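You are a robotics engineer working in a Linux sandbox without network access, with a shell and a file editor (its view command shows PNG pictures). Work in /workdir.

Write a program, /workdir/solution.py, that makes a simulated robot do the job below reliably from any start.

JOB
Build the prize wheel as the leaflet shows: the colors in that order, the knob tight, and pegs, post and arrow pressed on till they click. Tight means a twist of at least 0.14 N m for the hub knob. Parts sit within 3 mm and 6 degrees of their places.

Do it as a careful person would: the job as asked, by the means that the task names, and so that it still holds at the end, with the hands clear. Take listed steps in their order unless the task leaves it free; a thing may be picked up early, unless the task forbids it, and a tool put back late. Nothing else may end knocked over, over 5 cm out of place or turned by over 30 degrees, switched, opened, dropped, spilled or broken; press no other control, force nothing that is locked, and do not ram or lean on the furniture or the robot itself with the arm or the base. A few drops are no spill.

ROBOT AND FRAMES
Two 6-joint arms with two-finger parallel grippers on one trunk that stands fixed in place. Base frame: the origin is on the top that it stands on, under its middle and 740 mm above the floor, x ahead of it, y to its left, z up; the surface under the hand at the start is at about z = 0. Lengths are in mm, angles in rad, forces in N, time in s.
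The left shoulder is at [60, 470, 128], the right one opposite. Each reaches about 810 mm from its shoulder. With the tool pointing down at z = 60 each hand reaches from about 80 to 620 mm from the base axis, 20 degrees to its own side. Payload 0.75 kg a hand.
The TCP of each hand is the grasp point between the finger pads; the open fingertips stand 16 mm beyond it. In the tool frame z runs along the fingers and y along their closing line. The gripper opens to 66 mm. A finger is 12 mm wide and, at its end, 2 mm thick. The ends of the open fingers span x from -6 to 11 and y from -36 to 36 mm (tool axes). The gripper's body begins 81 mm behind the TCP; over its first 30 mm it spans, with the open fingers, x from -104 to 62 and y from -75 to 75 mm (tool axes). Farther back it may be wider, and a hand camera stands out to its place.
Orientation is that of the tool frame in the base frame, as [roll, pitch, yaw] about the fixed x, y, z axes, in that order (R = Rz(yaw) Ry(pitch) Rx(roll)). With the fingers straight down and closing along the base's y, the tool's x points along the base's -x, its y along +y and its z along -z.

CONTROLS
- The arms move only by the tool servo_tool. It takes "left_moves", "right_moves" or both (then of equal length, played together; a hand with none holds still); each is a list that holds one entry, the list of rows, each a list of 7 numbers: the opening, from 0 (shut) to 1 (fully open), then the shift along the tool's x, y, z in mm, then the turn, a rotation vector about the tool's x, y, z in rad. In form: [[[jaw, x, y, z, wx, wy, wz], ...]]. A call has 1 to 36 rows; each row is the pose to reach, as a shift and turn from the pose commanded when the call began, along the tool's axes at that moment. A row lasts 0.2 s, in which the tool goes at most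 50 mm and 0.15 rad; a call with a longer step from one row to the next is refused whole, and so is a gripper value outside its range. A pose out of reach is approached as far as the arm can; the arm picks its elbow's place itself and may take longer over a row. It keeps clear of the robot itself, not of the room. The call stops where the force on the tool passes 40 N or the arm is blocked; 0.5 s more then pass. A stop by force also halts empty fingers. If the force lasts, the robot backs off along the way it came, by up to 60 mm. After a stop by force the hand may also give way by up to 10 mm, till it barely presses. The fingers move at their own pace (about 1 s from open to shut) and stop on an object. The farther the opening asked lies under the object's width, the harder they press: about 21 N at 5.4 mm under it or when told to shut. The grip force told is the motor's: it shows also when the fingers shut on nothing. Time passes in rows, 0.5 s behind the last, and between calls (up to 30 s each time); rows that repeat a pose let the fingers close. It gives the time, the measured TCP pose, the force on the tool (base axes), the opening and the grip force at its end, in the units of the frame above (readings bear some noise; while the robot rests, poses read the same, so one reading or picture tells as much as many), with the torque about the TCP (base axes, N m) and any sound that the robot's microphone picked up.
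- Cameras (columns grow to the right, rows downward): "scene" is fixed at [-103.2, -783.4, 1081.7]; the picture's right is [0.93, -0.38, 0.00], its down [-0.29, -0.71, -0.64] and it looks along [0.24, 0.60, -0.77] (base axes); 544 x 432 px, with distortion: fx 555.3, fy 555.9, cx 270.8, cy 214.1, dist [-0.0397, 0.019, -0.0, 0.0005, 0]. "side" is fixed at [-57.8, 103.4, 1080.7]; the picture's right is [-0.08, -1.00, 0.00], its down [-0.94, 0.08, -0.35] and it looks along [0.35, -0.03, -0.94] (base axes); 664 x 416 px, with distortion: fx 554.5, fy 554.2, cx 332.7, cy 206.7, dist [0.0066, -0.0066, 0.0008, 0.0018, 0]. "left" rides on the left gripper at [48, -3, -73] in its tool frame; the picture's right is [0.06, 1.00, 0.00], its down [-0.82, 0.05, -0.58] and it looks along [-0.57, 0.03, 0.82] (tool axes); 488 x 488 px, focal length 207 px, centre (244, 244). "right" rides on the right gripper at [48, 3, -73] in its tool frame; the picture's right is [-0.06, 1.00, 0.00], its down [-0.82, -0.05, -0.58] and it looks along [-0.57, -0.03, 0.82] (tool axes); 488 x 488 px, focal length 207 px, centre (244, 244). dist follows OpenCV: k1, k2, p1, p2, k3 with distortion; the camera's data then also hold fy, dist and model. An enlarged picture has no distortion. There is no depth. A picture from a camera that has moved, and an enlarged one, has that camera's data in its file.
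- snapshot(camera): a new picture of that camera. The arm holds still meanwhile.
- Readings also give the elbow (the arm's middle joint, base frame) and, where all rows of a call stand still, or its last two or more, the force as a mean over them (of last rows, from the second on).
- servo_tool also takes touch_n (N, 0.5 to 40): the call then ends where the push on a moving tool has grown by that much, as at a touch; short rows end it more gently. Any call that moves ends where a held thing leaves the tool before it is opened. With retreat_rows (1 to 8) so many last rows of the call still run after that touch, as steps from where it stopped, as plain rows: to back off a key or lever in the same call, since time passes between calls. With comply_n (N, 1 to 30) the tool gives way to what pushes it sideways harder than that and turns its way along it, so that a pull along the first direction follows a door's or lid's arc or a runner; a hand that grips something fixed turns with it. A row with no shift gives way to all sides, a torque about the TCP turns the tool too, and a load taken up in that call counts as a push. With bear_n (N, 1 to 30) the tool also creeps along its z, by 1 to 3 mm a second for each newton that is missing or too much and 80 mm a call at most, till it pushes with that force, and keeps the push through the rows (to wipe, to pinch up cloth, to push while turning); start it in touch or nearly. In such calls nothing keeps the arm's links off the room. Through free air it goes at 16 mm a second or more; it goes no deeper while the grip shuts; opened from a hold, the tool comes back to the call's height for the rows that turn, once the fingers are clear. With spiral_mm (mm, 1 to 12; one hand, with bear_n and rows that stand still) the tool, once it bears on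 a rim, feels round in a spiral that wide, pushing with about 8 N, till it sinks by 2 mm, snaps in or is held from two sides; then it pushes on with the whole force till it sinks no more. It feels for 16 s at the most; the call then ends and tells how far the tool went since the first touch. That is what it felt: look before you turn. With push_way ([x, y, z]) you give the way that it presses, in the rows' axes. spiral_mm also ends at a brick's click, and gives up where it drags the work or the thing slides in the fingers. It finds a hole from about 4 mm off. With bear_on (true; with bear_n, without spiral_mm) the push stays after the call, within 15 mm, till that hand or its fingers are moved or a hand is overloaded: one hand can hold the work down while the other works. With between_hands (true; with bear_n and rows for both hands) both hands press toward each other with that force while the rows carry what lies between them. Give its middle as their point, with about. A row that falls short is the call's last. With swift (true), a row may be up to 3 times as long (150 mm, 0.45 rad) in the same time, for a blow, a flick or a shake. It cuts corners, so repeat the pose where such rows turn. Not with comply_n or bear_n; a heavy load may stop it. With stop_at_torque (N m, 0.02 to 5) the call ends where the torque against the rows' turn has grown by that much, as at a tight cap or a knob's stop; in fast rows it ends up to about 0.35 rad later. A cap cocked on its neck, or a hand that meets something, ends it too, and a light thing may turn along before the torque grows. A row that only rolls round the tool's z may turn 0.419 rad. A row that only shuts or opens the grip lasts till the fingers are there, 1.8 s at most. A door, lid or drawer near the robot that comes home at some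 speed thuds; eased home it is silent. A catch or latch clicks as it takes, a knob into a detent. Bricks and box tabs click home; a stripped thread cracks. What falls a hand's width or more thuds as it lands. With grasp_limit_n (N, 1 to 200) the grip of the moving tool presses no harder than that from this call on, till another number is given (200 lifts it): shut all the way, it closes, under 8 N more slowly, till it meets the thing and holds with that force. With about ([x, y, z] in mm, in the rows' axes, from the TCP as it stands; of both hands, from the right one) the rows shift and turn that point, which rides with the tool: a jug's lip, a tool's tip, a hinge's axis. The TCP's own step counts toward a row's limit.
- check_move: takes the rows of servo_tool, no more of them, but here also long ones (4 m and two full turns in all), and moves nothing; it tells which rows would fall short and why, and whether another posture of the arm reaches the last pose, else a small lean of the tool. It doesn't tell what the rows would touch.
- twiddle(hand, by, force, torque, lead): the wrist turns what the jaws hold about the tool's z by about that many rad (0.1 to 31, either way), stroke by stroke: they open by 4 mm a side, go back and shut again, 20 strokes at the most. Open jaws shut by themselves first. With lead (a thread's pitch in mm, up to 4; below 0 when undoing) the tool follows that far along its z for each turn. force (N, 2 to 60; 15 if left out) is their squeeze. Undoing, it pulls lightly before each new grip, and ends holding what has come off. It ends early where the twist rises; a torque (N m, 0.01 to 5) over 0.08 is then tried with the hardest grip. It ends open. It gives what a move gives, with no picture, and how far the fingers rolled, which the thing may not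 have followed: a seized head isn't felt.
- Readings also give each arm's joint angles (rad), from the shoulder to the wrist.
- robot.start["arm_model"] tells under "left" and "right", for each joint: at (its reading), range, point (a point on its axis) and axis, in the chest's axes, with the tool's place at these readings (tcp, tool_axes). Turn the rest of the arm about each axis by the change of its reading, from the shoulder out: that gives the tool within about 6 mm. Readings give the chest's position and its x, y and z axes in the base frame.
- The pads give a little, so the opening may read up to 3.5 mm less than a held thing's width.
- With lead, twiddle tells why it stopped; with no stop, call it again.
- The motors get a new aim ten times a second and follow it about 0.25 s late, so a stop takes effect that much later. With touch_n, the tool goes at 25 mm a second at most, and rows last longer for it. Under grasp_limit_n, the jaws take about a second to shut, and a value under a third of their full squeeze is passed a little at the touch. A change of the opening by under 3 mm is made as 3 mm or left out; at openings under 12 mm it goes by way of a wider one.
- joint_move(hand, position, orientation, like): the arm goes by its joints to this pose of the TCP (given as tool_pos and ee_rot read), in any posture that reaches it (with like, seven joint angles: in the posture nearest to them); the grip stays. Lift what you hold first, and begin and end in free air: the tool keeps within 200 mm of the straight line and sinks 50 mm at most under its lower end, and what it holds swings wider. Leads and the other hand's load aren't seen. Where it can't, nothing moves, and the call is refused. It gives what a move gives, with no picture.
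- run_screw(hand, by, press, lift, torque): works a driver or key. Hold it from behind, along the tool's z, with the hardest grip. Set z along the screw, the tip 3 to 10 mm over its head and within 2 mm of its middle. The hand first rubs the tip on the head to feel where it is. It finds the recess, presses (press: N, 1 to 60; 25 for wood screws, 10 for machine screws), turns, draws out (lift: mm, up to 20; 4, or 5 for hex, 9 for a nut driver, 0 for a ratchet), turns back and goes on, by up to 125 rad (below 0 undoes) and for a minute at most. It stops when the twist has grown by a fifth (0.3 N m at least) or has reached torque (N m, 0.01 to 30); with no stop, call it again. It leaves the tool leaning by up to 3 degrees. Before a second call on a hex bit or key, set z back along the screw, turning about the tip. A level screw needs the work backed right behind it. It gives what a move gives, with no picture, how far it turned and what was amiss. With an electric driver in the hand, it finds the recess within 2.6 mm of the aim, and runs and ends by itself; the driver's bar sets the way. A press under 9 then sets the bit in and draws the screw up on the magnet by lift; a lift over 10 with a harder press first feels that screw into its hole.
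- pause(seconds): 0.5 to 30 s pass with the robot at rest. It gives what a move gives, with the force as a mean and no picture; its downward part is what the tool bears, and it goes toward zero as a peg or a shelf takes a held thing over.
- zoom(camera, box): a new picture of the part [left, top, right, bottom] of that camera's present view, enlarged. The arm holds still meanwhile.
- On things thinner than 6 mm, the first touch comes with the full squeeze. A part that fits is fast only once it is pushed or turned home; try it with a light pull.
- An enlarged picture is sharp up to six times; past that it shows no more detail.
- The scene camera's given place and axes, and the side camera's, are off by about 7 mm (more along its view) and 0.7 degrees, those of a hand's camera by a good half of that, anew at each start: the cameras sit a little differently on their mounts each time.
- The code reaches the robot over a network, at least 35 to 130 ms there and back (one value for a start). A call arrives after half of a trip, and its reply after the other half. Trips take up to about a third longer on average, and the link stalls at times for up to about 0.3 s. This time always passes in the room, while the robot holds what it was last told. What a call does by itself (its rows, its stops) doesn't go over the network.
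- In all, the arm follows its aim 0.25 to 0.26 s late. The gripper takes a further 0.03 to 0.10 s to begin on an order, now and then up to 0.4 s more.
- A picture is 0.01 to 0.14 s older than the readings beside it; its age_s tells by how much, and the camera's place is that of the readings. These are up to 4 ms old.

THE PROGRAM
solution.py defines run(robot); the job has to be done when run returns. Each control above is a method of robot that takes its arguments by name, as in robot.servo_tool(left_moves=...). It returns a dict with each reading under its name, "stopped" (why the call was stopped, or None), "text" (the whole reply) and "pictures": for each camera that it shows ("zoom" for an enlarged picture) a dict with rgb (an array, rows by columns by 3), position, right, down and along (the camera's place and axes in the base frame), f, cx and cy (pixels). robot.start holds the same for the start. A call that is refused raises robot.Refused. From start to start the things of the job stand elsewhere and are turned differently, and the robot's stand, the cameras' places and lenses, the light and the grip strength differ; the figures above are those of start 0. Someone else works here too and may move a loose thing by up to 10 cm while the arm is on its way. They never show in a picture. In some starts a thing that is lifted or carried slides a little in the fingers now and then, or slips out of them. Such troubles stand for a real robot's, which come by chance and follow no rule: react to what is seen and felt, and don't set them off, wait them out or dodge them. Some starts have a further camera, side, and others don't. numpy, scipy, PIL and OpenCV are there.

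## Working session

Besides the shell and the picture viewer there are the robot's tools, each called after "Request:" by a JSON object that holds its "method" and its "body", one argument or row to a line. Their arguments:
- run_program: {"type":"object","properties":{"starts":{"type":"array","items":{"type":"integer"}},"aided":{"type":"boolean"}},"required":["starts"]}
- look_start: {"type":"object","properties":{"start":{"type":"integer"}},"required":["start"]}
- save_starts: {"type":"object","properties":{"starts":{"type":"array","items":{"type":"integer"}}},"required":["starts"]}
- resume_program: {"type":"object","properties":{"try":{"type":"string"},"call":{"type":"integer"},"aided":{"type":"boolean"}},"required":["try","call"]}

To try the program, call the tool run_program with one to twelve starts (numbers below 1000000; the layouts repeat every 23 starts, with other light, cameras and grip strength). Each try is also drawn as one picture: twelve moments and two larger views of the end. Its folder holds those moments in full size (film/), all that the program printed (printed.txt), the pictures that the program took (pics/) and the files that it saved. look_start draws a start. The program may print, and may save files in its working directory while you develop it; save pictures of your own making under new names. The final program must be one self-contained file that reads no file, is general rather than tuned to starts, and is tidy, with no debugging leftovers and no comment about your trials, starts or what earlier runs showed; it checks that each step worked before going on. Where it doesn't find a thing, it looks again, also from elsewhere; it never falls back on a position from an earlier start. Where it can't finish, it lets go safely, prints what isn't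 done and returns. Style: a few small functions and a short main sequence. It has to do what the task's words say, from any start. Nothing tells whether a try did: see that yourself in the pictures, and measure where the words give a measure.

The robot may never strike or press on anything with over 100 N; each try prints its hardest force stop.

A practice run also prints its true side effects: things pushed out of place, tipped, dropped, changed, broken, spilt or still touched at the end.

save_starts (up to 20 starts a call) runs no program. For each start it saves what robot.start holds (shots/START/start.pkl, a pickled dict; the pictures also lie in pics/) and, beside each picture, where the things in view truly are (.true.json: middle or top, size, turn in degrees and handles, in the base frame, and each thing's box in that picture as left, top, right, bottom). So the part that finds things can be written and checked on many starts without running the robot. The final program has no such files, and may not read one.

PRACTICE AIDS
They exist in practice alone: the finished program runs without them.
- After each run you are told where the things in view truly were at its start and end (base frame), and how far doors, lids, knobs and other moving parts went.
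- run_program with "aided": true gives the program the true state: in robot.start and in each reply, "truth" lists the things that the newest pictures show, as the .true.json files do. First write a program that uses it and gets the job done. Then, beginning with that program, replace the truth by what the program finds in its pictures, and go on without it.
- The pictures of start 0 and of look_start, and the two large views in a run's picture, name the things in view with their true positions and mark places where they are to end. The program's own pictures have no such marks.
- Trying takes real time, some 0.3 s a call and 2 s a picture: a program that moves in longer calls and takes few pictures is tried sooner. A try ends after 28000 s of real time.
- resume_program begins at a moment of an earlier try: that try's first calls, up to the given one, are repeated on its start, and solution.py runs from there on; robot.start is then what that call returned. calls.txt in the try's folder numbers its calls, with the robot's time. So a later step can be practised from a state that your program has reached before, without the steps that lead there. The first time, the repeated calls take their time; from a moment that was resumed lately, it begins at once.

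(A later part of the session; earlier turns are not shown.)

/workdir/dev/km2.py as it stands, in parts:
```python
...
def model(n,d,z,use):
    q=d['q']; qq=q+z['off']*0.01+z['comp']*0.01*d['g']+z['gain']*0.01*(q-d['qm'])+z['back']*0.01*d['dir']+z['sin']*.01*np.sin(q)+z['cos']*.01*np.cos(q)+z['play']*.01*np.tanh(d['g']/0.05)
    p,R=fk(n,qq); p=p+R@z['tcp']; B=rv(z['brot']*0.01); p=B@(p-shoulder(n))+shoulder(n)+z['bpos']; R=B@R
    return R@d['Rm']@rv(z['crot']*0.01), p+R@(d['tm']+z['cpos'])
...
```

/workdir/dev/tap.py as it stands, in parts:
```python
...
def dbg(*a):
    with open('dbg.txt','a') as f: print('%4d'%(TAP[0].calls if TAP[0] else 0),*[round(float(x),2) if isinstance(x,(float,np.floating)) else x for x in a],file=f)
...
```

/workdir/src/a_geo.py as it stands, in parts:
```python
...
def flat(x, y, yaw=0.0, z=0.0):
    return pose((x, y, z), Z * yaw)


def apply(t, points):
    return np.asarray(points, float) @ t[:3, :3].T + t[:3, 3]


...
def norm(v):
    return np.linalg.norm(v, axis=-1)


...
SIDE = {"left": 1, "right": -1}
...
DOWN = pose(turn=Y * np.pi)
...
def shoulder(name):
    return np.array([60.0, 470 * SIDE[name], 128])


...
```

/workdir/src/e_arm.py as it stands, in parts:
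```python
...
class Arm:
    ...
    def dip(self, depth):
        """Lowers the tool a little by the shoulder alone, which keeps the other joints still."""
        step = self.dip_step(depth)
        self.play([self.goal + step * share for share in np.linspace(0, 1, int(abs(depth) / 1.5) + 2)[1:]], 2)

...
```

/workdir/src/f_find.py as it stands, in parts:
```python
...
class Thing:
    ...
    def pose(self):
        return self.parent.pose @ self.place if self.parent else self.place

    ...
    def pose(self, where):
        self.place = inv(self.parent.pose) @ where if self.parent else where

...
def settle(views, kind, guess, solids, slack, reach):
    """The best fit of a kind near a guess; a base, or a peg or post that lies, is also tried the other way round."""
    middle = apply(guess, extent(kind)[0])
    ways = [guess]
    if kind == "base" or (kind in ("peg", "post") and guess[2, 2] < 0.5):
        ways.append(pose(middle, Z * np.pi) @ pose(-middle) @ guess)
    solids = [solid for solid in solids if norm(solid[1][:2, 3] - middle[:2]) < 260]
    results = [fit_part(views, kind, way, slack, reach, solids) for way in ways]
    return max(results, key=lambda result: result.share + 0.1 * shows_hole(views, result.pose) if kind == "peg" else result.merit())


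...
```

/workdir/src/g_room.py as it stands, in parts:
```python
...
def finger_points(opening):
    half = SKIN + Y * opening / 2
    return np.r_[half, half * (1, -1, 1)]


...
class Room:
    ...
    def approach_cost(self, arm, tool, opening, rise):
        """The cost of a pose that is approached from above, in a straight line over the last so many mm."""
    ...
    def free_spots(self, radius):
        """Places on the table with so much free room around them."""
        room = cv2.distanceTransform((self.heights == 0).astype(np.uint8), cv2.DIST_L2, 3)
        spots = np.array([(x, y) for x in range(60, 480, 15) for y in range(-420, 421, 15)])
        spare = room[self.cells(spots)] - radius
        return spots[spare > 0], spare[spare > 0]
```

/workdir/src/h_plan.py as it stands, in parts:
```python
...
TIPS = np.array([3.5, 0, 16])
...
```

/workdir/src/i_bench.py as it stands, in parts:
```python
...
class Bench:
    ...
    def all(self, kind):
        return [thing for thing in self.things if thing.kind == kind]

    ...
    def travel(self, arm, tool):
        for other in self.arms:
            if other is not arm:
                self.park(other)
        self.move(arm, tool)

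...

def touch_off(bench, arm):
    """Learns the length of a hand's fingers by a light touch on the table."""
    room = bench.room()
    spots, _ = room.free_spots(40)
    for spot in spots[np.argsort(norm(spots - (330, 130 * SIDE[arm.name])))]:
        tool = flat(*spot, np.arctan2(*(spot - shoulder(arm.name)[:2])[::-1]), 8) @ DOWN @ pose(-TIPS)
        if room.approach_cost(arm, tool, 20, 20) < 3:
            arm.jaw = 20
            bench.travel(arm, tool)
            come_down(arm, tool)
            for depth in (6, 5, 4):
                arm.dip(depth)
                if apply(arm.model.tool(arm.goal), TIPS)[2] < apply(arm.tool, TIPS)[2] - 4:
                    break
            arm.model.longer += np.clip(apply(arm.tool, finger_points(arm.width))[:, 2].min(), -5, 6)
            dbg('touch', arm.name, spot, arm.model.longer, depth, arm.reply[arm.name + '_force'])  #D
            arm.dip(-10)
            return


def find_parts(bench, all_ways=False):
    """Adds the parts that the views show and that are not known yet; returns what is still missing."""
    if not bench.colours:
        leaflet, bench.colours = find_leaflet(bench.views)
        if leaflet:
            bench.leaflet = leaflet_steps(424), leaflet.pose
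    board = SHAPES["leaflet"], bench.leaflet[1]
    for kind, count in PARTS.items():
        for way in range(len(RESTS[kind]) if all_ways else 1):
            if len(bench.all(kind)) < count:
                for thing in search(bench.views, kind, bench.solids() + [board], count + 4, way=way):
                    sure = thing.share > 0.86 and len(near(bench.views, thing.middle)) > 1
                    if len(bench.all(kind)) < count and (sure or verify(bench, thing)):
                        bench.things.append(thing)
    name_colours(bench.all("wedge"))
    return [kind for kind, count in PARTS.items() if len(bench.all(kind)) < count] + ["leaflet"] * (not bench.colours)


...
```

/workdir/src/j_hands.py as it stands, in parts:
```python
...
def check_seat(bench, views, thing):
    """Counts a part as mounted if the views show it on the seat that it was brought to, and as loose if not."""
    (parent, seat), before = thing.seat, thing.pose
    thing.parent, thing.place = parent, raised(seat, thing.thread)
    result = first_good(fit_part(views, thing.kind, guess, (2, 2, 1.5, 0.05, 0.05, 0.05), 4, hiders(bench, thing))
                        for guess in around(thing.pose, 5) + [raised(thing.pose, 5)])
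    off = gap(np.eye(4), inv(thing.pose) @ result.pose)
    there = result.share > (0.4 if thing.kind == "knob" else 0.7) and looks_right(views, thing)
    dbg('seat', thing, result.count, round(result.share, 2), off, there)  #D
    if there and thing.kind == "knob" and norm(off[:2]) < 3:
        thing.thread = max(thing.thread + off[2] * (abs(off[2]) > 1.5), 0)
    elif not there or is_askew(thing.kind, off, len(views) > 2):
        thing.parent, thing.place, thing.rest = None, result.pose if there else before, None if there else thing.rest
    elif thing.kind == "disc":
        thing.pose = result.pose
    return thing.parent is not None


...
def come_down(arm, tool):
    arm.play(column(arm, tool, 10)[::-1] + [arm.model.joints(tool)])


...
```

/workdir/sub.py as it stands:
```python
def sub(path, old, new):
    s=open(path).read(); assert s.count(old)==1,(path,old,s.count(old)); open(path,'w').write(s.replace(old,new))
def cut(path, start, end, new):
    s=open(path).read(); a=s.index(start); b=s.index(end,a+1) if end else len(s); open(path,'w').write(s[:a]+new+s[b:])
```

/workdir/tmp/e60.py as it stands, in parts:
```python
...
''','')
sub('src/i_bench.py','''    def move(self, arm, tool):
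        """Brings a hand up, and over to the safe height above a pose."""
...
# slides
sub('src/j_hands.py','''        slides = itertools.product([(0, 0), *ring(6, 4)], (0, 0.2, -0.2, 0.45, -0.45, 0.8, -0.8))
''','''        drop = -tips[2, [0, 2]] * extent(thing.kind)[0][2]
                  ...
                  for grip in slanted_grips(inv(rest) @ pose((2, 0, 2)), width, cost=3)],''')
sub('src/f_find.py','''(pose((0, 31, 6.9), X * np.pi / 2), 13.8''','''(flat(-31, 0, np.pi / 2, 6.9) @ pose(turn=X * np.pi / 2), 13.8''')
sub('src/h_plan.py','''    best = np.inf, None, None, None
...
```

View /workdir/tmp/a.png

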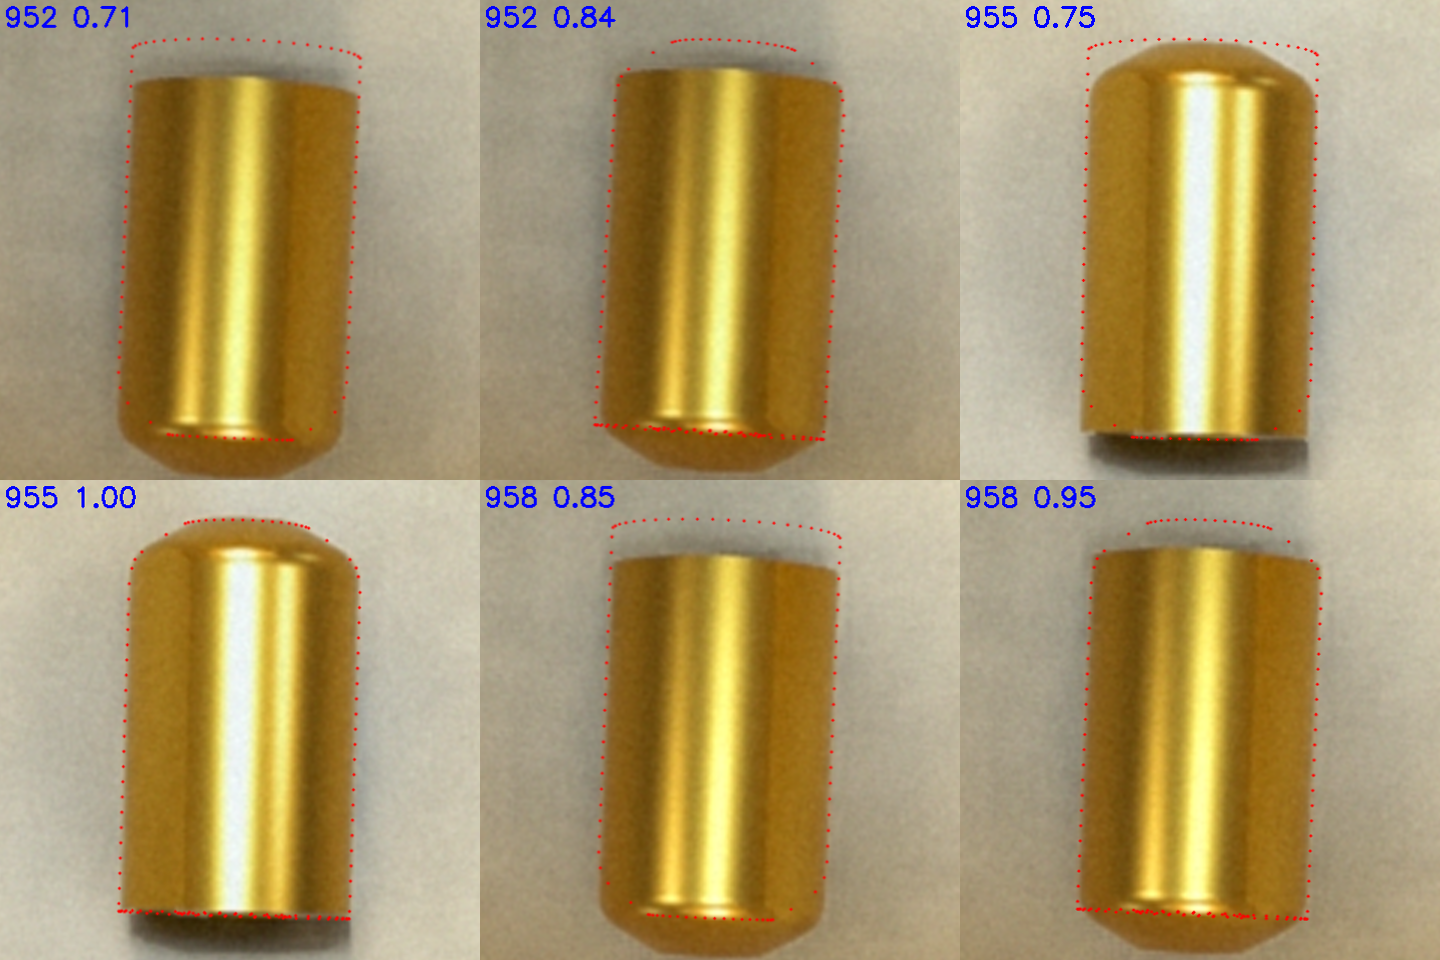

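```bash
cd /workdir && cp -r src bak/src_043 && cat > tmp/e62.py <<'E'
from sub import *
sub('src/f_find.py','''        ways.append(pose(middle, Z * np.pi) @ pose(-middle) @ guess)
''','''        ways.append(pose(middle, Z * np.pi) @ pose(-middle) @ guess)
    if kind == "peg" and len(ways) > len(views):
        ways += [way @ pose(Z * shift) for way in ways for shift in (2, -2)]
''')
cut('src/i_bench.py','def touch_off(bench, arm):','def find_parts(','''def touch_table(bench, arm, tool):
    """Touches down lightly from a pose; returns the height at which the fingertips seem to be then."""
    arm.jaw = 20
    bench.travel(arm, tool)
    come_down(arm, tool)
    for depth in (6, 5, 4):
        arm.dip(depth)
        if apply(arm.model.tool(arm.goal), TIPS)[2] < apply(arm.tool, TIPS)[2] - 4:
            break
    height = apply(arm.tool, finger_points(arm.width))[:, 2].min()
    dbg('touch', arm.name, tool[:2, 3], height, depth, arm.reply[arm.name + '_force'])  #D
    arm.dip(-10)
    return height


def touch_off(bench, arm):
    """Learns the length of a hand's fingers at a free spot of the table; where something else is met, at another."""
    room, tried = bench.room(), []
    spots, _ = room.free_spots(40)
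    for spot in spots[np.argsort(norm(spots - (330, 130 * SIDE[arm.name])))]:
        tool = flat(*spot, np.arctan2(*(spot - shoulder(arm.name)[:2])[::-1]), 8) @ DOWN @ pose(-TIPS)
        if len(tried) < 3 and all(norm(spot - other) > 130 for other in tried) and room.approach_cost(arm, tool, 20, 20) < 3:
            tried.append(spot)
            longer = arm.model.longer + touch_table(bench, arm, tool)
            if -3 < longer < 4.5:
                arm.model.longer = longer
                return


''')
sub('src/j_hands.py','''result.share > (0.4 if thing.kind == "knob" else 0.7) and''','''result.share > (0.4 if thing.kind == "knob" else 0.55 if len(views) > 2 else 0.7) and''')
E
PYTHONPATH=. python3 tmp/e62.py; cat src/d_model.py src/e_arm.py; grep -h "touch" runs/04[123]*/dbg.txt 2>/dev/null | head -70; ls runs/043_start70
```

```text
# ---------------------------------------------------------------- where an arm truly is

class Model:
    """An arm's errors: joint offsets, sag of shoulder and elbow, the place of its foot and camera, its fingers' length."""

    SPREAD = np.repeat([0.035, 0.012, 4.0, 0.008, 4.0, 0.009], [6, 2, 3, 3, 3, 3])

    def __init__(self, name):
        self.name, self.errors, self.longer = name, np.zeros(len(self.SPREAD)), 0.0

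    @property
    def mount(self):
        return pose(-Z * self.longer) @ nudge(CAMERA[self.name], self.errors[14:])

    @property
    def limits(self):
        """The lowest and highest joint readings that keep the joints off their stops."""
        return LIMITS + [0.05 - np.minimum(self.errors[:6], 0), -0.05 - np.maximum(self.errors[:6], 0)]

    def tool(self, q):
        q = q + self.errors[:6] + np.r_[0, self.errors[6:8] * (q[1:3] - (0.4, 1.0)), 0, 0, 0]
        return self.foot() @ forward(self.name, q) @ pose(Z * self.longer)

    def foot(self):
        return pose(shoulder(self.name) + self.errors[8:11], self.errors[11:14]) @ pose(-shoulder(self.name))

    def joints(self, tool):
        """The joint readings at which the tool truly has this pose; None out of reach."""
        q = backward(self.name, inv(self.foot()) @ tool @ pose(-Z * self.longer))
        if q is not None:
            q = q - self.errors[:6]
            q[1:3] = (q[1:3] + self.errors[6:8] * (0.4, 1.0)) / (1 + self.errors[6:8])
        return q


class Sighting:
    """Where a thing that lies still was seen, in the frame of the camera that saw it."""

    def __init__(self, view, key, found):
        self.arm, self.q, self.key, self.seen = view.arm, view.q, key, inv(view.camera) @ found.pose
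        axes = np.kron(np.eye(2), found.pose[:3, :3])
        spread = axes.T @ inv(found.info + np.diag([1e-3] * 3 + [10.0] * 3)) @ axes
        self.weight = np.linalg.cholesky(inv(spread + np.diag([0.25] * 3 + [0.0012] * 3) ** 2)).T

    def miss(self, model, where):
        off = inv(model.tool(self.q) @ model.mount @ self.seen) @ where
        return self.weight @ np.r_[off[:3, 3], cv2.Rodrigues(off[:3, :3])[0][:, 0]]


def adjust(models, sightings, places):
    """Fits the arms' errors and the flat places of the things to the sightings; returns the new places."""
    size, first = len(Model.SPREAD), len(models) * len(Model.SPREAD)
    x = np.concatenate([model.errors / Model.SPREAD for model in models.values()] +
                       [[*place[:2, 3], yaw_of(place)] for place in places])
    prior = np.diag(np.where(np.arange(len(x)) < first, 1.0, 1e-9))

    def miss(sighting, values):
        models[sighting.arm].errors = values[:size] * Model.SPREAD
        return sighting.miss(models[sighting.arm], flat(*values[size:]))

    for scale in (30, 20, 12, 8, 5, 4, 3, 3):
        info, pull = prior.copy(), -prior @ x * (np.arange(len(x)) < first)
        for sighting in sightings:
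            own = np.r_[size * list(models).index(sighting.arm) + np.arange(size), first + 3 * sighting.key + np.arange(3)]
            now = miss(sighting, x[own])
            slopes = np.array([miss(sighting, x[own] + step) - now for step in np.eye(size + 3) * 1e-4]) * 1e4
            weight = 1 / (1 + (norm(now) / scale) ** 2)
            info[np.ix_(own, own)] += weight * slopes @ slopes.T
            pull[own] -= weight * slopes @ now
        x += np.linalg.solve(info, pull)
    for model, errors in zip(models.values(), x[:first].reshape(-1, size)):
        model.errors = errors * Model.SPREAD
    dbg('sigma', np.sqrt(np.diag(inv(info)))[:first].reshape(2, -1)[:, 14:17] * 4)  #D
    return [flat(*place) for place in x[first:].reshape(-1, 3)]


# ---------------------------------------------------------------- moving one arm

OPEN = 66.0
STIFFNESS = np.array([43, 265, 300, 70, 70, 10.4]) * 1000


def between(a, b, share):
    return nudge(a, gap(a, b) * share)


def eased(count):
    """Shares of a way, for so many rows, that start and end gently."""
    t = np.arange(1, count + 1) / count
    return (t + t * t * (3 - 2 * t)) / 2


def jacobian(name, q):
    return np.array([gap(forward(name, q), forward(name, q + step)) for step in np.eye(6) * 1e-4]).T * 1e4


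def joint_line(name, start, end, pace):
    """Joint angles from one posture to another, by about so many mm a row."""
    length = max(norm(gap(forward(name, start), forward(name, end))[:3]), abs(end - start).max() * 350)
    return [start + (end - start) * share for share in eased(int(length / pace) + 2)]


def lag(name, q):
    """How far each joint sags beyond its command, and how far friction keeps it behind."""
    tool, heading = forward(name, q), pose(turn=Z * q[0])
    elbow = apply(pose(turn=Y * q[1]), UPPER)[0]
    load = (0.75 * elbow + heading[:3, 0] @ (1.25 * (tool[:3, 3] - shoulder(name)) + (72 - 1.25 * HAND) * tool[:3, 2])) / 100
    wrist = np.cross(Z, tool[:3, 2]) @ (heading @ pose(turn=Y * (q[1] + q[2] - np.pi / 2)) @ pose(turn=X * q[3]))[:3, :2]
    return np.r_[0, 2.1 + 2.9 * load, 6, 6.2 * wrist, 0] / 1000, np.array([2.7, 9.4 + 1.4 * load, 7, 3, 3, 4]) / 1000


class Arm:
    """An arm, led by its joint angles so that their sag and friction can be made up for."""

    def __init__(self, robot, name):
        self.robot, self.name, self.model = robot, name, Model(name)
        self.jaw, self.clicked = OPEN, False
        self.held = self.hold = self.grasp = self.carried = None
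        self.note(robot.start)
        self.relax()

    def note(self, reply):
        turn = Rotation.from_euler("xyz", reply[self.name + "_ee_rot"]).as_rotvec()
        self.q = backward(self.name, pose(reply[self.name + "_tool_pos"], turn))
        self.width, self.reply = reply[self.name + "_gripper_width"], reply
        self.clicked |= any(sound in str(reply.get("heard")) for sound in ("snap", "click"))
        return reply

    @property
    def tool(self):
        return self.model.tool(self.q)

    @property
    def load(self):
        """Points on the held thing, in the tool frame."""
        return np.concatenate([apply(self.carried, prism.points) for prism in self.held.shape]) if self.held else np.zeros((0, 3))

    def command(self, push=0.0):
        """The pose to command so that the joints come to their goal and the tool pushes down with so many N."""
        sag, band = lag(self.name, self.goal)
        give = -push * jacobian(self.name, self.goal)[2] / STIFFNESS if push else 0
        return forward(self.name, self.goal - sag + self.lean * band + self.trim + give)

    def relax(self):
        """Commands the pose that just holds the arm where it is."""
        self.goal, self.lean, self.trim = self.q, np.zeros(6), np.zeros(6)
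        self.aim = self.command()
        angles = Rotation.from_matrix(self.aim[:3, :3]).as_euler("xyz")
        self.note(self.robot.joint_move(hand=self.name, position=self.aim[:3, 3].tolist(), orientation=angles.tolist(),
                                        like=[float(angle) for angle in self.reply[self.name + "_joint angles"]]))

    def moves(self, steps):
        return {self.name + "_moves": [[[self.jaw / OPEN, *step[:3, 3].tolist(), *turn_of(step).tolist()] for step in steps]]}

    def is_allowed(self, tool, opening):
        """Whether the robot lets the hand come to a pose, opened so far; near the arm's own foot it may not."""
        inward = (shoulder(self.name) - tool[:3, 3]) * (1, 1, 0)
        if norm(inward) > 260:
            return True
        if abs(opening - self.jaw) > 6:
            self.grip(opening)
        q = self.model.joints(pose(inward / norm(inward) * 5 - Z * 5) @ tool)
        steps = [inv(self.aim) @ forward(self.name, q) for q in np.linspace(self.goal, q, 17)[1:]]
        return "16" not in self.robot.check_move(**self.moves(steps))["text"].partition("fall short")[2].partition("(")[0]

    def follow(self, aims, **options):
        """Plays commanded poses as rows."""
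        rows, start = [], self.aim
        for aim in aims:
            step = gap(self.aim, aim)
            rolls = norm(step[:3]) < 1e-6 and norm(np.cross(step[3:], aim[:3, 2])) < 1e-6
            count = int(max(norm(step[:3]) / 48, norm(step[3:]) / (0.41 if rolls else 0.14))) + 1
            rows += [between(self.aim, aim, (k + 1) / count) for k in range(count)]
            self.aim = aim
        while rows:
            steps = list(itertools.takewhile(lambda step: norm(turn_of(step)) < 2.2, inv(start) @ rows[:36]))
            start, rows = rows[len(steps) - 1], rows[len(steps):]
            reply = self.note(self.robot.servo_tool(**self.moves(steps), **options))
            if reply["stopped"] or "out of reach" in reply["text"]:
                self.relax()
                raise Trouble(f"the {self.name} arm {reply['stopped'] or 'fell short'}")

    def play(self, path, rest=1, push=0.0):
        """Follows a path of joint angles, after taking up the joints' slack."""
        if any(q is None for q in path):
            raise Trouble(f"a way leads out of the {self.name} arm's reach")
        ahead = path[min(2, len(path) - 1)] - self.goal
        self.lean = np.where(abs(ahead) > 0.003, 0.7 * np.sign(ahead), self.lean)
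        aims = [self.command(push)]
        for q in np.clip(path, *self.model.limits):
            self.trim *= np.exp(-abs(q - self.goal).max() / 0.3)
            self.goal, self.lean = q, np.clip(self.lean + (q - self.goal) / 0.002, -1, 1)
            aims.append(self.command(push))
        self.follow(aims + aims[-1:] * rest)

    def glide(self, tool, pace=5.0, push=0.0):
        """Moves the tool along a straight line, by so many mm a row."""
        start = self.model.tool(self.goal)
        step = gap(start, tool)
        count = int(max(norm(step[:3]), 150 * norm(step[3:])) / pace) + 2
        self.play([self.model.joints(between(start, tool, share)) for share in eased(count)], push=push)

    def steps_to(self, tool, point):
        """The steps of shoulder and wrist that bring a point on the tool to where this pose has it, and how each moves it."""
        slopes = jacobian(self.name, self.q)[:, [1, 3, 4]]
        slopes = slopes[:3] + np.cross(slopes[3:].T, self.tool[:3, :3] @ point).T
        steps = np.linalg.solve(slopes.T @ slopes + np.eye(3) * 200, slopes.T @ (apply(tool, point) - apply(self.tool, point)))
        return steps, (slopes * steps).T

    def hover(self, tool, point, tolerance):
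        """Stops a few mm over a pose and trims the wrist, so that a dip leads a point on the tool to its place there."""
        self.glide(raised(tool, 3.5), 4)
        self.lean[:] = 0
        band, last, sunk = lag(self.name, self.q)[1][3:5] * 0.6, np.zeros(2), False
        for _ in range(24):
            steps, moves = self.steps_to(tool, point)
            depth = -moves[0, 2]
            if depth < 0.5 or (depth > 7 and not sunk):
                self.dip(min(depth - 3.5, 8))
                self.lean[:], sunk = 0, depth > 7 or sunk
            elif norm(moves[1] + moves[2]) < tolerance:
                break
            else:
                step = np.clip(steps[1:], -0.02, 0.02) * (norm(moves[1:]) > 0.2)
                way = np.where(step, np.sign(step), last)
                self.trim[3:5] += step * 0.8 + (way - last) * band
                last = way
                self.follow([self.command()] * 2)
        self.trim[3:5] -= last * band
        if depth > 12 or norm(moves[1] + moves[2]) > 3:
            raise Trouble(f"the {self.name} hand does not get to its place")
        dbg('hover', _, depth, moves[1] + moves[2])  #D

    def sink(self, tool, point):
        """Dips from a hover to its pose."""
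        for least in (0, 1, 2):
            depth = (apply(self.tool, point) - apply(tool, point))[2]
            if depth > least or depth < -2:
                self.dip(min(depth, 7) if depth > 0 else depth + 0.7)
        dbg('sink', apply(self.tool, point) - apply(tool, point))  #D

    def dip_step(self, depth):
        return np.eye(6)[1] * depth / -jacobian(self.name, self.goal)[2, 1]

    def dip(self, depth):
        """Lowers the tool a little by the shoulder alone, which keeps the other joints still."""
        step = self.dip_step(depth)
        self.play([self.goal + step * share for share in np.linspace(0, 1, int(abs(depth) / 1.5) + 2)[1:]], 2)

    def bear(self, push):
        """Pushes straight down with so many N, from the height that the tool has got to."""
        self.goal = self.goal + self.dip_step(self.model.tool(self.goal)[2, 3] - self.tool[2, 3])
        self.follow([self.command(push - 1.5)] + [self.command(push)] * 3)

    def feel(self):
        """Lets the robot feel round in a spiral, bearing down, till the held thing sinks in."""
        self.note(self.robot.servo_tool(**self.moves([np.eye(4)] * 2), bear_n=3, spiral_mm=3, push_way=(-self.aim[2, :3]).tolist()))
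        self.relax()
        self.lean[1] = 1

    def roll(self, angle, pace=0.4, push=0.0, **options):
        """Turns the last joint to an angle, by so many rad a row."""
        aims, start = [self.command(push)], self.goal
        for value in np.linspace(start[5], angle, int(abs(angle - start[5]) / pace) + 2)[1:]:
            self.goal = np.r_[start[:5], value]
            aims.append(self.command(push))
        self.follow(aims + aims[-1:] * 2, **options)

    def grip(self, opening, **options):
        self.jaw = float(np.clip(opening, 0, OPEN))
        self.follow([self.aim] * 3, **options)

    def look(self, centre=None, size=0):
        """A picture; with a size, an enlarged one that spans so many mm around a centre."""
        if not size:
            return View(self.robot.snapshot(camera=self.name)["pictures"][self.name], self)
        local = apply(inv(self.tool @ self.model.mount), centre)
        half = float(np.clip(size / 2 / local[2] * 207, 41, 240))
        middle = np.clip(local[:2] / local[2] * 207 + 244, half, 488 - half)
        corners = np.r_[middle - half, middle + half].round().astype(int).tolist()
        return View(self.robot.zoom(camera=self.name, box=corners)["pictures"]["zoom"], self)
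  73 touch right [315 -75] 1.69 5 [2.0, -1.1, 11.0]
  80 touch left [300 255] 0.91 4 [-8.9, 11.1, 19.0]
 690 TEXT servo_tool the right tool went since the first touch: [0.8, -0.1, -5.2] / stopped in row 2 (right hand): it sank and bears again, or is held from two sides; the commanded pose is now the measured one
 736 TEXT servo_tool the left tool went since the first touch: [-0.8, -0.4, -9.6] / heard: snap / stopped in row 2 (left hand): it sank and bears again, or is held from two sides; the commanded pose is now the measured one
 772 TEXT servo_tool the left tool went since the first touch: [-0.7, 0.6, -6.3] / stopped in row 2 (left hand): it sank and bears again, or is held from two sides; the commanded pose is now the measured one
 819 TEXT servo_tool the left tool went since the first touch: [0.6, -1.4, -8.9] / heard: snap / stopped in row 2 (left hand): it sank and bears again, or is held from two sides; the commanded pose is now the measured one
 849 TEXT servo_tool the right tool went since the first touch: [0.5, 0.8, -8.4] / heard: snap / stopped in row 2 (right hand): it sank and bears again, or is held from two sides; the commanded pose is now the measured one
 899 TEXT servo_tool the left tool went since the first touch: [0.8, -1.0, -5.8] / stopped in row 2 (left hand): it sank and bears again, or is held from two sides; the commanded pose is now the measured one
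 941 TEXT servo_tool the left tool went since the first touch: [0.6, -1.8, -0.3]
 989 TEXT servo_tool the left tool went since the first touch: [0.5, 1.3, -6.7] / stopped in row 2 (left hand): it sank and bears again, or is held from two sides; the commanded pose is now the measured one
  62 touch right [ 255 -120] 1.41 5 [-5.2, -7.9, 11.7]
  68 touch left [315 225] 1.22 5 [-5.5, 5.1, 15.3]
 876 TEXT servo_tool the left tool went since the first touch: [-0.2, 0.0, -6.3] / stopped in row 2 (left hand): it sank and bears again, or is held from two sides; the commanded pose is now the measured one
 908 TEXT servo_tool the right tool went since the first touch: [0.5, -1.0, -6.6] / heard: snap / stopped in row 2 (right hand): it sank and bears again, or is held from two sides; the commanded pose is now the measured one
 955 TEXT servo_tool the left tool went since the first touch: [0.2, 0.0, -6.5] / heard: snap / stopped in row 2 (left hand): it sank and bears again, or is held from two sides; the commanded pose is now the measured one
1004 TEXT servo_tool the right tool went since the first touch: [-0.2, 1.1, -6.9] / heard: snap / stopped in row 2 (right hand): it sank and bears again, or is held from two sides; the commanded pose is now the measured one
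1052 TEXT servo_tool the right tool went since the first touch: [-0.4, 2.9, -5.3] / stopped in row 2 (right hand): it sank and bears again, or is held from two sides; the commanded pose is now the measured one
1102 TEXT servo_tool the left tool went since the first touch: [0.3, -0.6, -5.9] / stopped in row 2 (left hand): it sank and bears again, or is held from two sides; the commanded pose is now the measured one
1155 TEXT servo_tool the left tool went since the first touch: [-1.2, 1.3, -1.5] / stopped in row 2 (left hand): it sank and bears again, or is held from two sides; the commanded pose is now the measured one
1189 TEXT servo_tool the left tool went since the first touch: [-1.2, -0.4, -6.8] / stopped in row 2 (left hand): it sank and bears again, or is held from two sides; the commanded pose is now the measured one
  63 touch right [ 330 -135] 2.57 5 [-3.7, -3.0, 14.0]
  70 touch left [375 240] 0.81 4 [-6.9, 5.4, 14.7]
 601 TEXT servo_tool the right tool went since the first touch: [0.9, -0.2, -10.1] / heard: snap / stopped in row 2 (right hand): it sank and bears again, or is held from two sides; the commanded pose is now the measured one
 632 TEXT servo_tool the left tool went since the first touch: [5.4, 0.1, -5.0] / stopped in row 2 (left hand): it sank and bears again, or is held from two sides; the commanded pose is now the measured one
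 678 TEXT servo_tool the left tool went since the first touch: [-0.2, 0.3, -6.2] / heard: snap / stopped in row 2 (left hand): it sank and bears again, or is held from two sides; the commanded pose is now the measured one
 735 TEXT servo_tool the left tool went since the first touch: [-0.2, -0.6, -6.9] / heard: snap / stopped in row 2 (left hand): it sank and bears again, or is held from two sides; the commanded pose is now the measured one
 767 TEXT servo_tool the right tool went since the first touch: [-1.9, 0.0, -5.8] / stopped in row 2 (right hand): it sank and bears again, or is held from two sides; the commanded pose is now the measured one
 819 TEXT servo_tool the right tool went since the first touch: [-1.6, -2.4, -7.2] / heard: snap / stopped in row 2 (right hand): it sank and bears again, or is held from two sides; the commanded pose is now the measured one
 857 TEXT servo_tool the left tool went since the first touch: [0.6, -0.5, -0.4] / stopped in row 2 (left hand): the force on the tool passed its limit at 40 N (the readings are from after the stop); the commanded pose is now the measured one
 911 TEXT servo_tool the left tool went since the first touch: [-0.6, 0.7, -0.6]
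  59 touch right [ 330 -135] 1.69 5 [-8.1, -8.9, 10.6]
  65 touch left [300 165] 1.46 5 [-4.5, 4.8, 10.5]
 557 TEXT servo_tool the left tool went since the first touch: [-0.6, -0.1, -8.3] / heard: snap / stopped in row 2 (left hand): it sank and bears again, or is held from two sides; the commanded pose is now the measured one
 584 TEXT servo_tool the left tool went since the first touch: [-0.2, 2.1, -7.2] / heard: snap / stopped in row 2 (left hand): it sank and bears again, or is held from two sides; the commanded pose is now the measured one
 638 TEXT servo_tool the right tool went since the first touch: [-2.1, -1.4, -7.1] / heard: snap / stopped in row 2 (right hand): it sank and bears again, or is held from two sides; the commanded pose is now the measured one
 678 TEXT servo_tool the right tool went since the first touch: [-3.3, 2.4, -8.2] / heard: snap / stopped in row 2 (right hand): it sank and bears again, or is held from two sides; the commanded pose is now the measured one
 746 TEXT servo_tool the left tool went since the first touch: [-5.1, 0.8, -13.3] / stopped in row 2 (left hand): it sank and bears again, or is held from two sides; the commanded pose is now the measured one
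1034 TEXT servo_tool the left tool went since the first touch: [-0.1, 2.7, -5.5] / stopped in row 2 (left hand): it sank and bears again, or is held from two sides; the commanded pose is now the measured one
1240 TEXT servo_tool the left tool went since the first touch: [-1.8, 3.4, -5.0] / stopped in row 2 (left hand): it sank and bears again, or is held from two sides; the commanded pose is now the measured one
  87 touch right [ 405 -225] 2.37 5 [-9.2, -7.1, 9.1]
  94 touch left [315 120] 0.03 4 [-5.8, 8.8, 11.4]
 652 TEXT servo_tool the right tool went since the first touch: [0.2, -8.5, -9.3] / stopped in row 2 (right hand): it sank and bears again, or is held from two sides; the commanded pose is now the measured one
 820 TEXT servo_tool the right tool went since the first touch: [-1.2, -6.0, -6.0] / stopped in row 2 (right hand): it sank and bears again, or is held from two sides; the commanded pose is now the measured one
1118 TEXT servo_tool the right tool went since the first touch: [-2.4, 1.0, -12.8] / stopped in row 2 (right hand): it sank and bears again, or is held from two sides; the commanded pose is now the measured one
1151 TEXT servo_tool the right tool went since the first touch: [-1.6, -1.0, -6.9] / stopped in row 2 (right hand): it sank and bears again, or is held from two sides; the commanded pose is now the measured one
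  65 touch right [ 255 -120] 2.1 5 [0.4, 0.5, 14.2]
  71 touch left [255  75] 1.61 5 [-6.1, 10.7, 10.5]
 844 TEXT servo_tool the right tool went since the first touch: [-0.4, 5.8, -9.6] / heard: snap / stopped in row 2 (right hand): it sank and bears again, or is held from two sides; the commanded pose is now the measured one
1007 TEXT servo_tool the left tool went since the first touch: [-2.0, 0.1, -12.9] / stopped in row 2 (left hand): it sank and bears again, or is held from two sides; the commanded pose is now the measured one
  87 touch right [ 300 -165] 2.29 5 [-5.2, -6.7, 11.2]
  94 touch left [270 180] 0.4 4 [-6.7, 7.4, 15.8]
 769 TEXT servo_tool the right tool went since the first touch: [0.2, -2.8, -5.3]
 103 touch right [ 330 -120] 2.42 5 [-3.9, -5.6, 11.3]
 109 touch left [315 225] 1.28 5 [-4.1, 2.7, 13.0]
 984 TEXT servo_tool the right tool went since the first touch: [-5.3, 6.6, -0.2]
1107 TEXT servo_tool the right tool went since the first touch: [1.0, 1.0, -0.3]
  76 touch right [ 240 -165] 2.26 5 [-2.3, -2.8, 17.6]
  82 touch left [285 150] 1.05 5 [-6.2, 8.6, 10.3]
 951 TEXT servo_tool the right tool went since the first touch: [0.0, 1.2, -6.1] / stopped in row 2 (right hand): it sank and bears again, or is held from two sides; the commanded pose is now the measured one
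  68 touch right [450 -90] 3.18 5 [1.9, 1.1, 13.1]
  75 touch left [315 105] 0.29 4 [-2.9, 4.7, 13.1]
 904 TEXT servo_tool the right tool went since the first touch: [-2.5, -4.4, -6.5] / stopped in row 2 (right hand): it sank and bears again, or is held from two sides; the commanded pose is now the measured one
1156 TEXT servo_tool the right tool went since the first touch: [-2.1, 1.6, -12.9] / stopped in row 2 (right hand): it sank and bears again, or is held from two sides; the commanded pose is now the measured one
1244 TEXT servo_tool the right tool went since the first touch: [-0.2, 2.1, -6.8] / stopped in row 2 (right hand): it sank and bears again, or is held from two sides; the commanded pose is now the measured one
  69 touch right [ 240 -210] 2.51 5 [-1.9, -3.4, 18.3]
  76 touch left [330 135] 0.8 4 [-1.6, 3.1, 15.1]
1022 TEXT servo_tool the right tool went since the first touch: [0.2, 2.5, -6.1] / stopped in row 2 (right hand): it sank and bears again, or is held from two sides; the commanded pose is now the measured one
1054 TEXT servo_tool the right tool went since the first touch: [-1.2, 0.9, -5.4] / stopped in row 2 (right hand): it sank and bears again, or is held from two sides; the commanded pose is now the measured one
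1087 TEXT servo_tool the right tool went since the first touch: [0.9, 3.0, -10.5] / stopped in row 2 (right hand): it sank and bears again, or is held from two sides; the commanded pose is now the measured one
1154 TEXT servo_tool the left tool went since the first touch: [-0.2, -1.1, -5.3] / stopped in row 2 (left hand): it sank and bears again, or is held from two sides; the commanded pose is now the measured one
calls.txt
ck_1009.pkl
ck_1026.pkl
ck_1056.pkl
ck_1116.pkl
ck_1142.pkl
ck_131.pkl
ck_248.pkl
ck_284.pkl
ck_358.pkl
ck_478.pkl
ck_506.pkl
ck_538.pkl
ck_557.pkl
ck_582.pkl
ck_613.pkl
ck_632.pkl
ck_665.pkl
ck_713.pkl
ck_750.pkl
ck_81.pkl
ck_849.pkl
ck_886.pkl
ck_903.pkl
ck_91.pkl
ck_933.pkl
ck_964.pkl
ck_980.pkl
dbg.txt
film
film.png
fits.pks
log.pks
pics
printed.txt
solution.py
```

```bash
cd /workdir && cat src/a_geo.py src/b_shapes.py
```

```text
"""Builds the prize wheel: bearing, disc, knob, wedges, pegs, post and arrow, in the leaflet's order."""
import itertools

import cv2
import numpy as np
from scipy import ndimage, optimize
from scipy.spatial.transform import Rotation

# ---------------------------------------------------------------- poses (4 x 4 matrices, mm and rad)

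X, Y, Z = np.eye(3)


class Trouble(Exception):
    """A step did not work out."""


def pose(place=(0, 0, 0), turn=(0, 0, 0)):
    out = np.eye(4)
    out[:3, :3] = cv2.Rodrigues(np.array(turn, float))[0]
    out[:3, 3] = place
    return out


def inv(t):
    return np.linalg.inv(t)


def turn_of(t):
    return Rotation.from_matrix(t[:3, :3]).as_rotvec()


def yaw_of(t):
    return np.arctan2(t[1, 0], t[0, 0])


def flat(x, y, yaw=0.0, z=0.0):
    return pose((x, y, z), Z * yaw)


def apply(t, points):
    return np.asarray(points, float) @ t[:3, :3].T + t[:3, 3]


def nudge(t, step):
    """The pose shifted by step[:3] and turned by step[3:] about its own origin, in base axes."""
    out = pose(turn=step[3:]) @ t
    out[:3, 3] = t[:3, 3] + step[:3]
    return out


def gap(a, b):
    """The step that nudges pose a to pose b."""
    return np.r_[b[:3, 3] - a[:3, 3], turn_of(b @ inv(a))]


def raised(t, height):
    return pose(Z * height) @ t


def wrap(angle, period=2 * np.pi):
    return (angle + period / 2) % period - period / 2


def norm(v):
    return np.linalg.norm(v, axis=-1)


def cheapest(option):
    return option[0]


# ---------------------------------------------------------------- the arm's kinematics

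SIDE = {"left": 1, "right": -1}
UPPER, FORE, HAND = np.array([60.0, 0, 300]), 300.0, 199.7
LIMITS = np.array([[-3.05, -1.81, 0.03, -3.05, -1.83, -3.05], [3.05, 1.22, 3.10, 3.05, 2.19, 3.05]])
FLANGE = pose(turn=Y * np.pi / 2)
DOWN = pose(turn=Y * np.pi)
CAMERA = {"left": pose((47.7, -2.9, -73), (-0.4903, -0.4619, 1.4598)),
          "right": pose((47.7, 2.9, -73), (-0.4697, -0.4979, 1.5746))}


def shoulder(name):
    return np.array([60.0, 470 * SIDE[name], 128])


def forward(name, q):
    t = pose(shoulder(name), Z * q[0]) @ pose(turn=Y * q[1]) @ pose(UPPER, Y * (q[2] - np.pi / 2))
    return t @ pose(X * FORE, X * q[3]) @ pose(turn=Y * q[4]) @ pose(X * HAND, X * q[5]) @ FLANGE


def backward(name, t):
    """The joint angles, elbow up, that give this tool pose; None out of reach."""
    wrist = t[:3, 3] - t[:3, 2] * HAND - shoulder(name)
    span, upper = norm(wrist), norm(UPPER)
    if not 20 < span < upper + FORE + 2:
        return None
    heading, rise, span = np.arctan2(wrist[1], wrist[0]), np.arcsin(wrist[2] / span), min(span, upper + FORE - 0.01)
    first = rise + np.arccos((upper ** 2 + span ** 2 - FORE ** 2) / (2 * upper * span))
    second = rise - np.arccos((FORE ** 2 + span ** 2 - upper ** 2) / (2 * FORE * span))
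    lean = np.arctan2(UPPER[2], UPPER[0]) - first
    m = (pose(turn=Z * heading) @ pose(turn=-Y * second)).T @ t @ FLANGE.T
    return np.array([heading, lean, np.pi / 2 - lean - second, np.arctan2(m[1, 0], -m[2, 0]),
                     np.arccos(np.clip(m[0, 0], -1, 1)), np.arctan2(m[0, 1], m[0, 2])])


# ---------------------------------------------------------------- the shapes of the parts

class Prism:
    """An outline drawn up from one height to another. A hole shows only its mouth, a rounded top only its far edge."""

    def __init__(self, outline, low, high, hole=False, top=True, foot=True, rounded=False):
        self.corners, self.low, self.high = np.array(outline, float), low, high
        self.hole, self.hides, self.top, self.foot, self.rounded = hole, not hole, top, foot, rounded
        sides = np.roll(self.corners, -1, 0) - self.corners
        self.lengths = norm(sides)
        self.ways = sides / self.lengths[:, None]
        self.normals = self.ways[:, ::-1] * [1, -1]
        self.sharp = (self.ways * np.roll(self.ways, 1, 0)).sum(1) < 0.8

    @property
    def points(self):
        return np.concatenate([np.insert(self.corners, 2, z, 1) for z in (self.low, self.high)])

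    def edges(self, eye, step):
        facing = ((eye[:2] - self.corners) * self.normals).sum(1) > 0
        ends = np.r_[0, np.cumsum(self.lengths)]
        count = max(12, int(ends[-1] / step))
        run = (np.arange(count) + 0.5) * ends[-1] / count
        side = np.searchsorted(ends, run) - 1
        rim = self.corners[side] + self.ways[side] * (run - ends[side])[:, None]
        wall = facing[side] & (not self.hole)
        top = (~wall if self.rounded else wall | (eye[2] > self.high)) & self.top
        bottom = (wall & self.foot) | (eye[2] < self.low)
        points = [np.insert(rim[top], 2, self.high, 1), np.insert(rim[bottom], 2, self.low, 1)]
        ways = [np.insert(self.ways[side][shown], 2, 0, 1) for shown in (top, bottom)]
        count = 0 if self.hole else int((self.high - self.low) / step)
        heights = self.low + (np.arange(count) + 0.5) * (self.high - self.low) / max(count, 1)
        for corner in self.corners[(facing != np.roll(facing, 1)) | (facing & self.sharp)]:
            points.append(np.c_[np.tile(corner, (count, 1)), heights])
            ways.append(np.tile(Z, (count, 1)))
        return np.concatenate(points), np.concatenate(ways)

    def depths(self, points):
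        """How far the points lie outside each face."""
        return np.c_[points[:, :2] @ self.normals.T - (self.normals * self.corners).sum(1),
                     points[:, 2] - self.high, self.low - points[:, 2]]

    def blocks(self, eye, points):
        near = self.depths(points) + 0.25
        change = self.depths(eye[None]) + 0.25 - near
        crossing = -near / np.where(abs(change) < 1e-9, 1e-9, change)
        return np.where(change < 0, crossing, 0).max(1).clip(0) < np.where(change >= 0, crossing, 1).min(1).clip(None, 1)


def ring(radius, count, phase=0.0):
    angles = phase + np.arange(count) * 2 * np.pi / count
    return np.c_[np.cos(angles), np.sin(angles)] * radius


def circle(radius, centre=(0, 0)):
    return ring(radius, 96 if radius > 50 else 40) + centre


def box(length, width, centre=(0, 0)):
    return np.array([[1, -1], [1, 1], [-1, 1], [-1, -1]]) * [length / 2, width / 2] + centre


def mouth(radius, height, centre=(0, 0)):
    return Prism(circle(radius, centre), height, height, hole=True)


def turned(outline, angle):
    return np.asarray(outline) @ pose(turn=Z * angle)[:2, :2].T


class Dome:
    """The rounded end of a body of revolution, given as (radius, height) pairs."""
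    hides = False

    def __init__(self, profile):
        self.points = np.concatenate([np.insert(circle(radius), 2, z, 1) for radius, z in profile])
        self.foot = profile[0][1]

    def edges(self, eye, step):
        rays = self.points - eye
        axes = np.linalg.svd(rays.mean(0)[None])[2]
        seen = rays @ axes[1:].T / (rays @ axes[:1].T)
        hull = self.points[cv2.convexHull(seen.astype(np.float32), returnPoints=False)[:, 0]]
        ways = np.roll(hull, -1, 0) - hull
        middles = hull + ways / 2
        keep = (middles[:, 2] > self.foot + 0.01) | ((middles * (eye - middles))[:, :2].sum(1) < 0) & (eye[2] > self.foot)
        return middles[keep], ways[keep] / norm(ways[keep])[:, None]


def wedge_outline():
    arc = np.linspace(-0.496, 0.496, 13)
    return np.r_[[[33.4, -16.6]], np.c_[np.cos(arc), np.sin(arc)] * 84.5, [[33.4, 16.6]]] - (WEDGE_RADIUS, 0)


SIXTH = np.pi / 3
PLATE_TOP, AXLE, SOCKET = 18.0, (-37.7, 0), (94.8, 0)
POCKET_FLOOR, RIM_TOP, STUDS, WEDGE_RADIUS = 7.2, 12.0, ring(94, 6), 59.0
SHAPES = {
    "base": [Prism(box(245, 170), 3.5, PLATE_TOP, foot=False),
             Prism(circle(5, AXLE), PLATE_TOP, 61), Prism(circle(4, AXLE), 61, 72.3, foot=False),
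             Prism(box(28.6, 22.4, SOCKET), PLATE_TOP, 32.7), Prism(box(21.2, 15.4, SOCKET), PLATE_TOP, 32.7, hole=True)],
    "bearing": [Prism(circle(16), 0, 12), mouth(6.8, 12)],
    "disc": [Prism(circle(102), 0.4, 10.5, top=False), mouth(102, RIM_TOP), mouth(86, 10.5),
             Prism(circle(15), POCKET_FLOOR, 30.2, foot=False), mouth(5.3, 30.2),
             *(Prism(turned(box(56, 3.4, (58, 0)), k * SIXTH), POCKET_FLOOR, 11.6, foot=False) for k in range(6)),
             *(Prism(circle(2.5, stud), RIM_TOP, 21.4, foot=False) for stud in STUDS), *(mouth(1.9, 22.3, stud) for stud in STUDS)],
    "knob": [Prism(ring(16.3 + 0.45 * np.cos(np.arange(96) * np.pi / 4)[:, None], 96), 8.3, 19.6, rounded=True),
             Prism(circle(10.3), 0, 8.3, foot=False)],
    "wedge": [Prism(wedge_outline(), 0, 14)],
    "peg": [Prism(circle(6.55), 0, 19, top=False), Dome([(6.55, 19), (6.3, 19.9), (5.6, 20.7), (3.6, 22)]), mouth(3.2, 0)],
    "post": [Prism(box(19.3, 13.8), 0, 54.5), Prism(box(7.5, 4.8), 54.5, 62.5, foot=False)],
    "arrow": [Prism(box(21.7, 15.7), 0, 12.4), Prism(box(18.4, 9, (20, 0)), 0, 8),
              Prism([[29.2, -12], [56, 0], [29.2, 12]], 0, 8.2)],
    "leaflet": [Prism(box(301, 424, (150.5, 0)), -3, 0, foot=False), mouth(35, 0, (48, -90))]}
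# of the parts that are nearly round: their round outline, and the angle after which the rest repeats
ROUND_PARTS = {"disc": (SHAPES["disc"][:5], SIXTH), "knob": ([Prism(circle(16.3), 8.3, 19.6, rounded=True)], SIXTH / 2)}
WHEEL = [Prism(circle(102, AXLE), 0, 60), Prism(circle(17, AXLE), 0, 82)]
LYING = pose((-11, 0, 6.5), Y * np.pi / 2)
LEANING = pose((0, 0, 4.5), -Y * np.pi / 3)
FINGER = [(16, -1.4, 8.3, 0, 2), (-38, -27, 22, 4.5, 23), (-51, -33, 31, 5.5, 27), (-62, -25, 24, 6, 27), (-81, -25, 24, 6, 30)]


def finger_pieces(width):
    """Convex pieces of both fingers in the tool frame. FINGER lists sections: z, x from and to, y from and to."""
    return [np.array([(x, side * (width / 2 + y), z) for z, *spans in sections for x in spans[:2] for y in spans[2:]])
            for side in (1, -1) for sections in zip(FINGER, FINGER[1:])]
```

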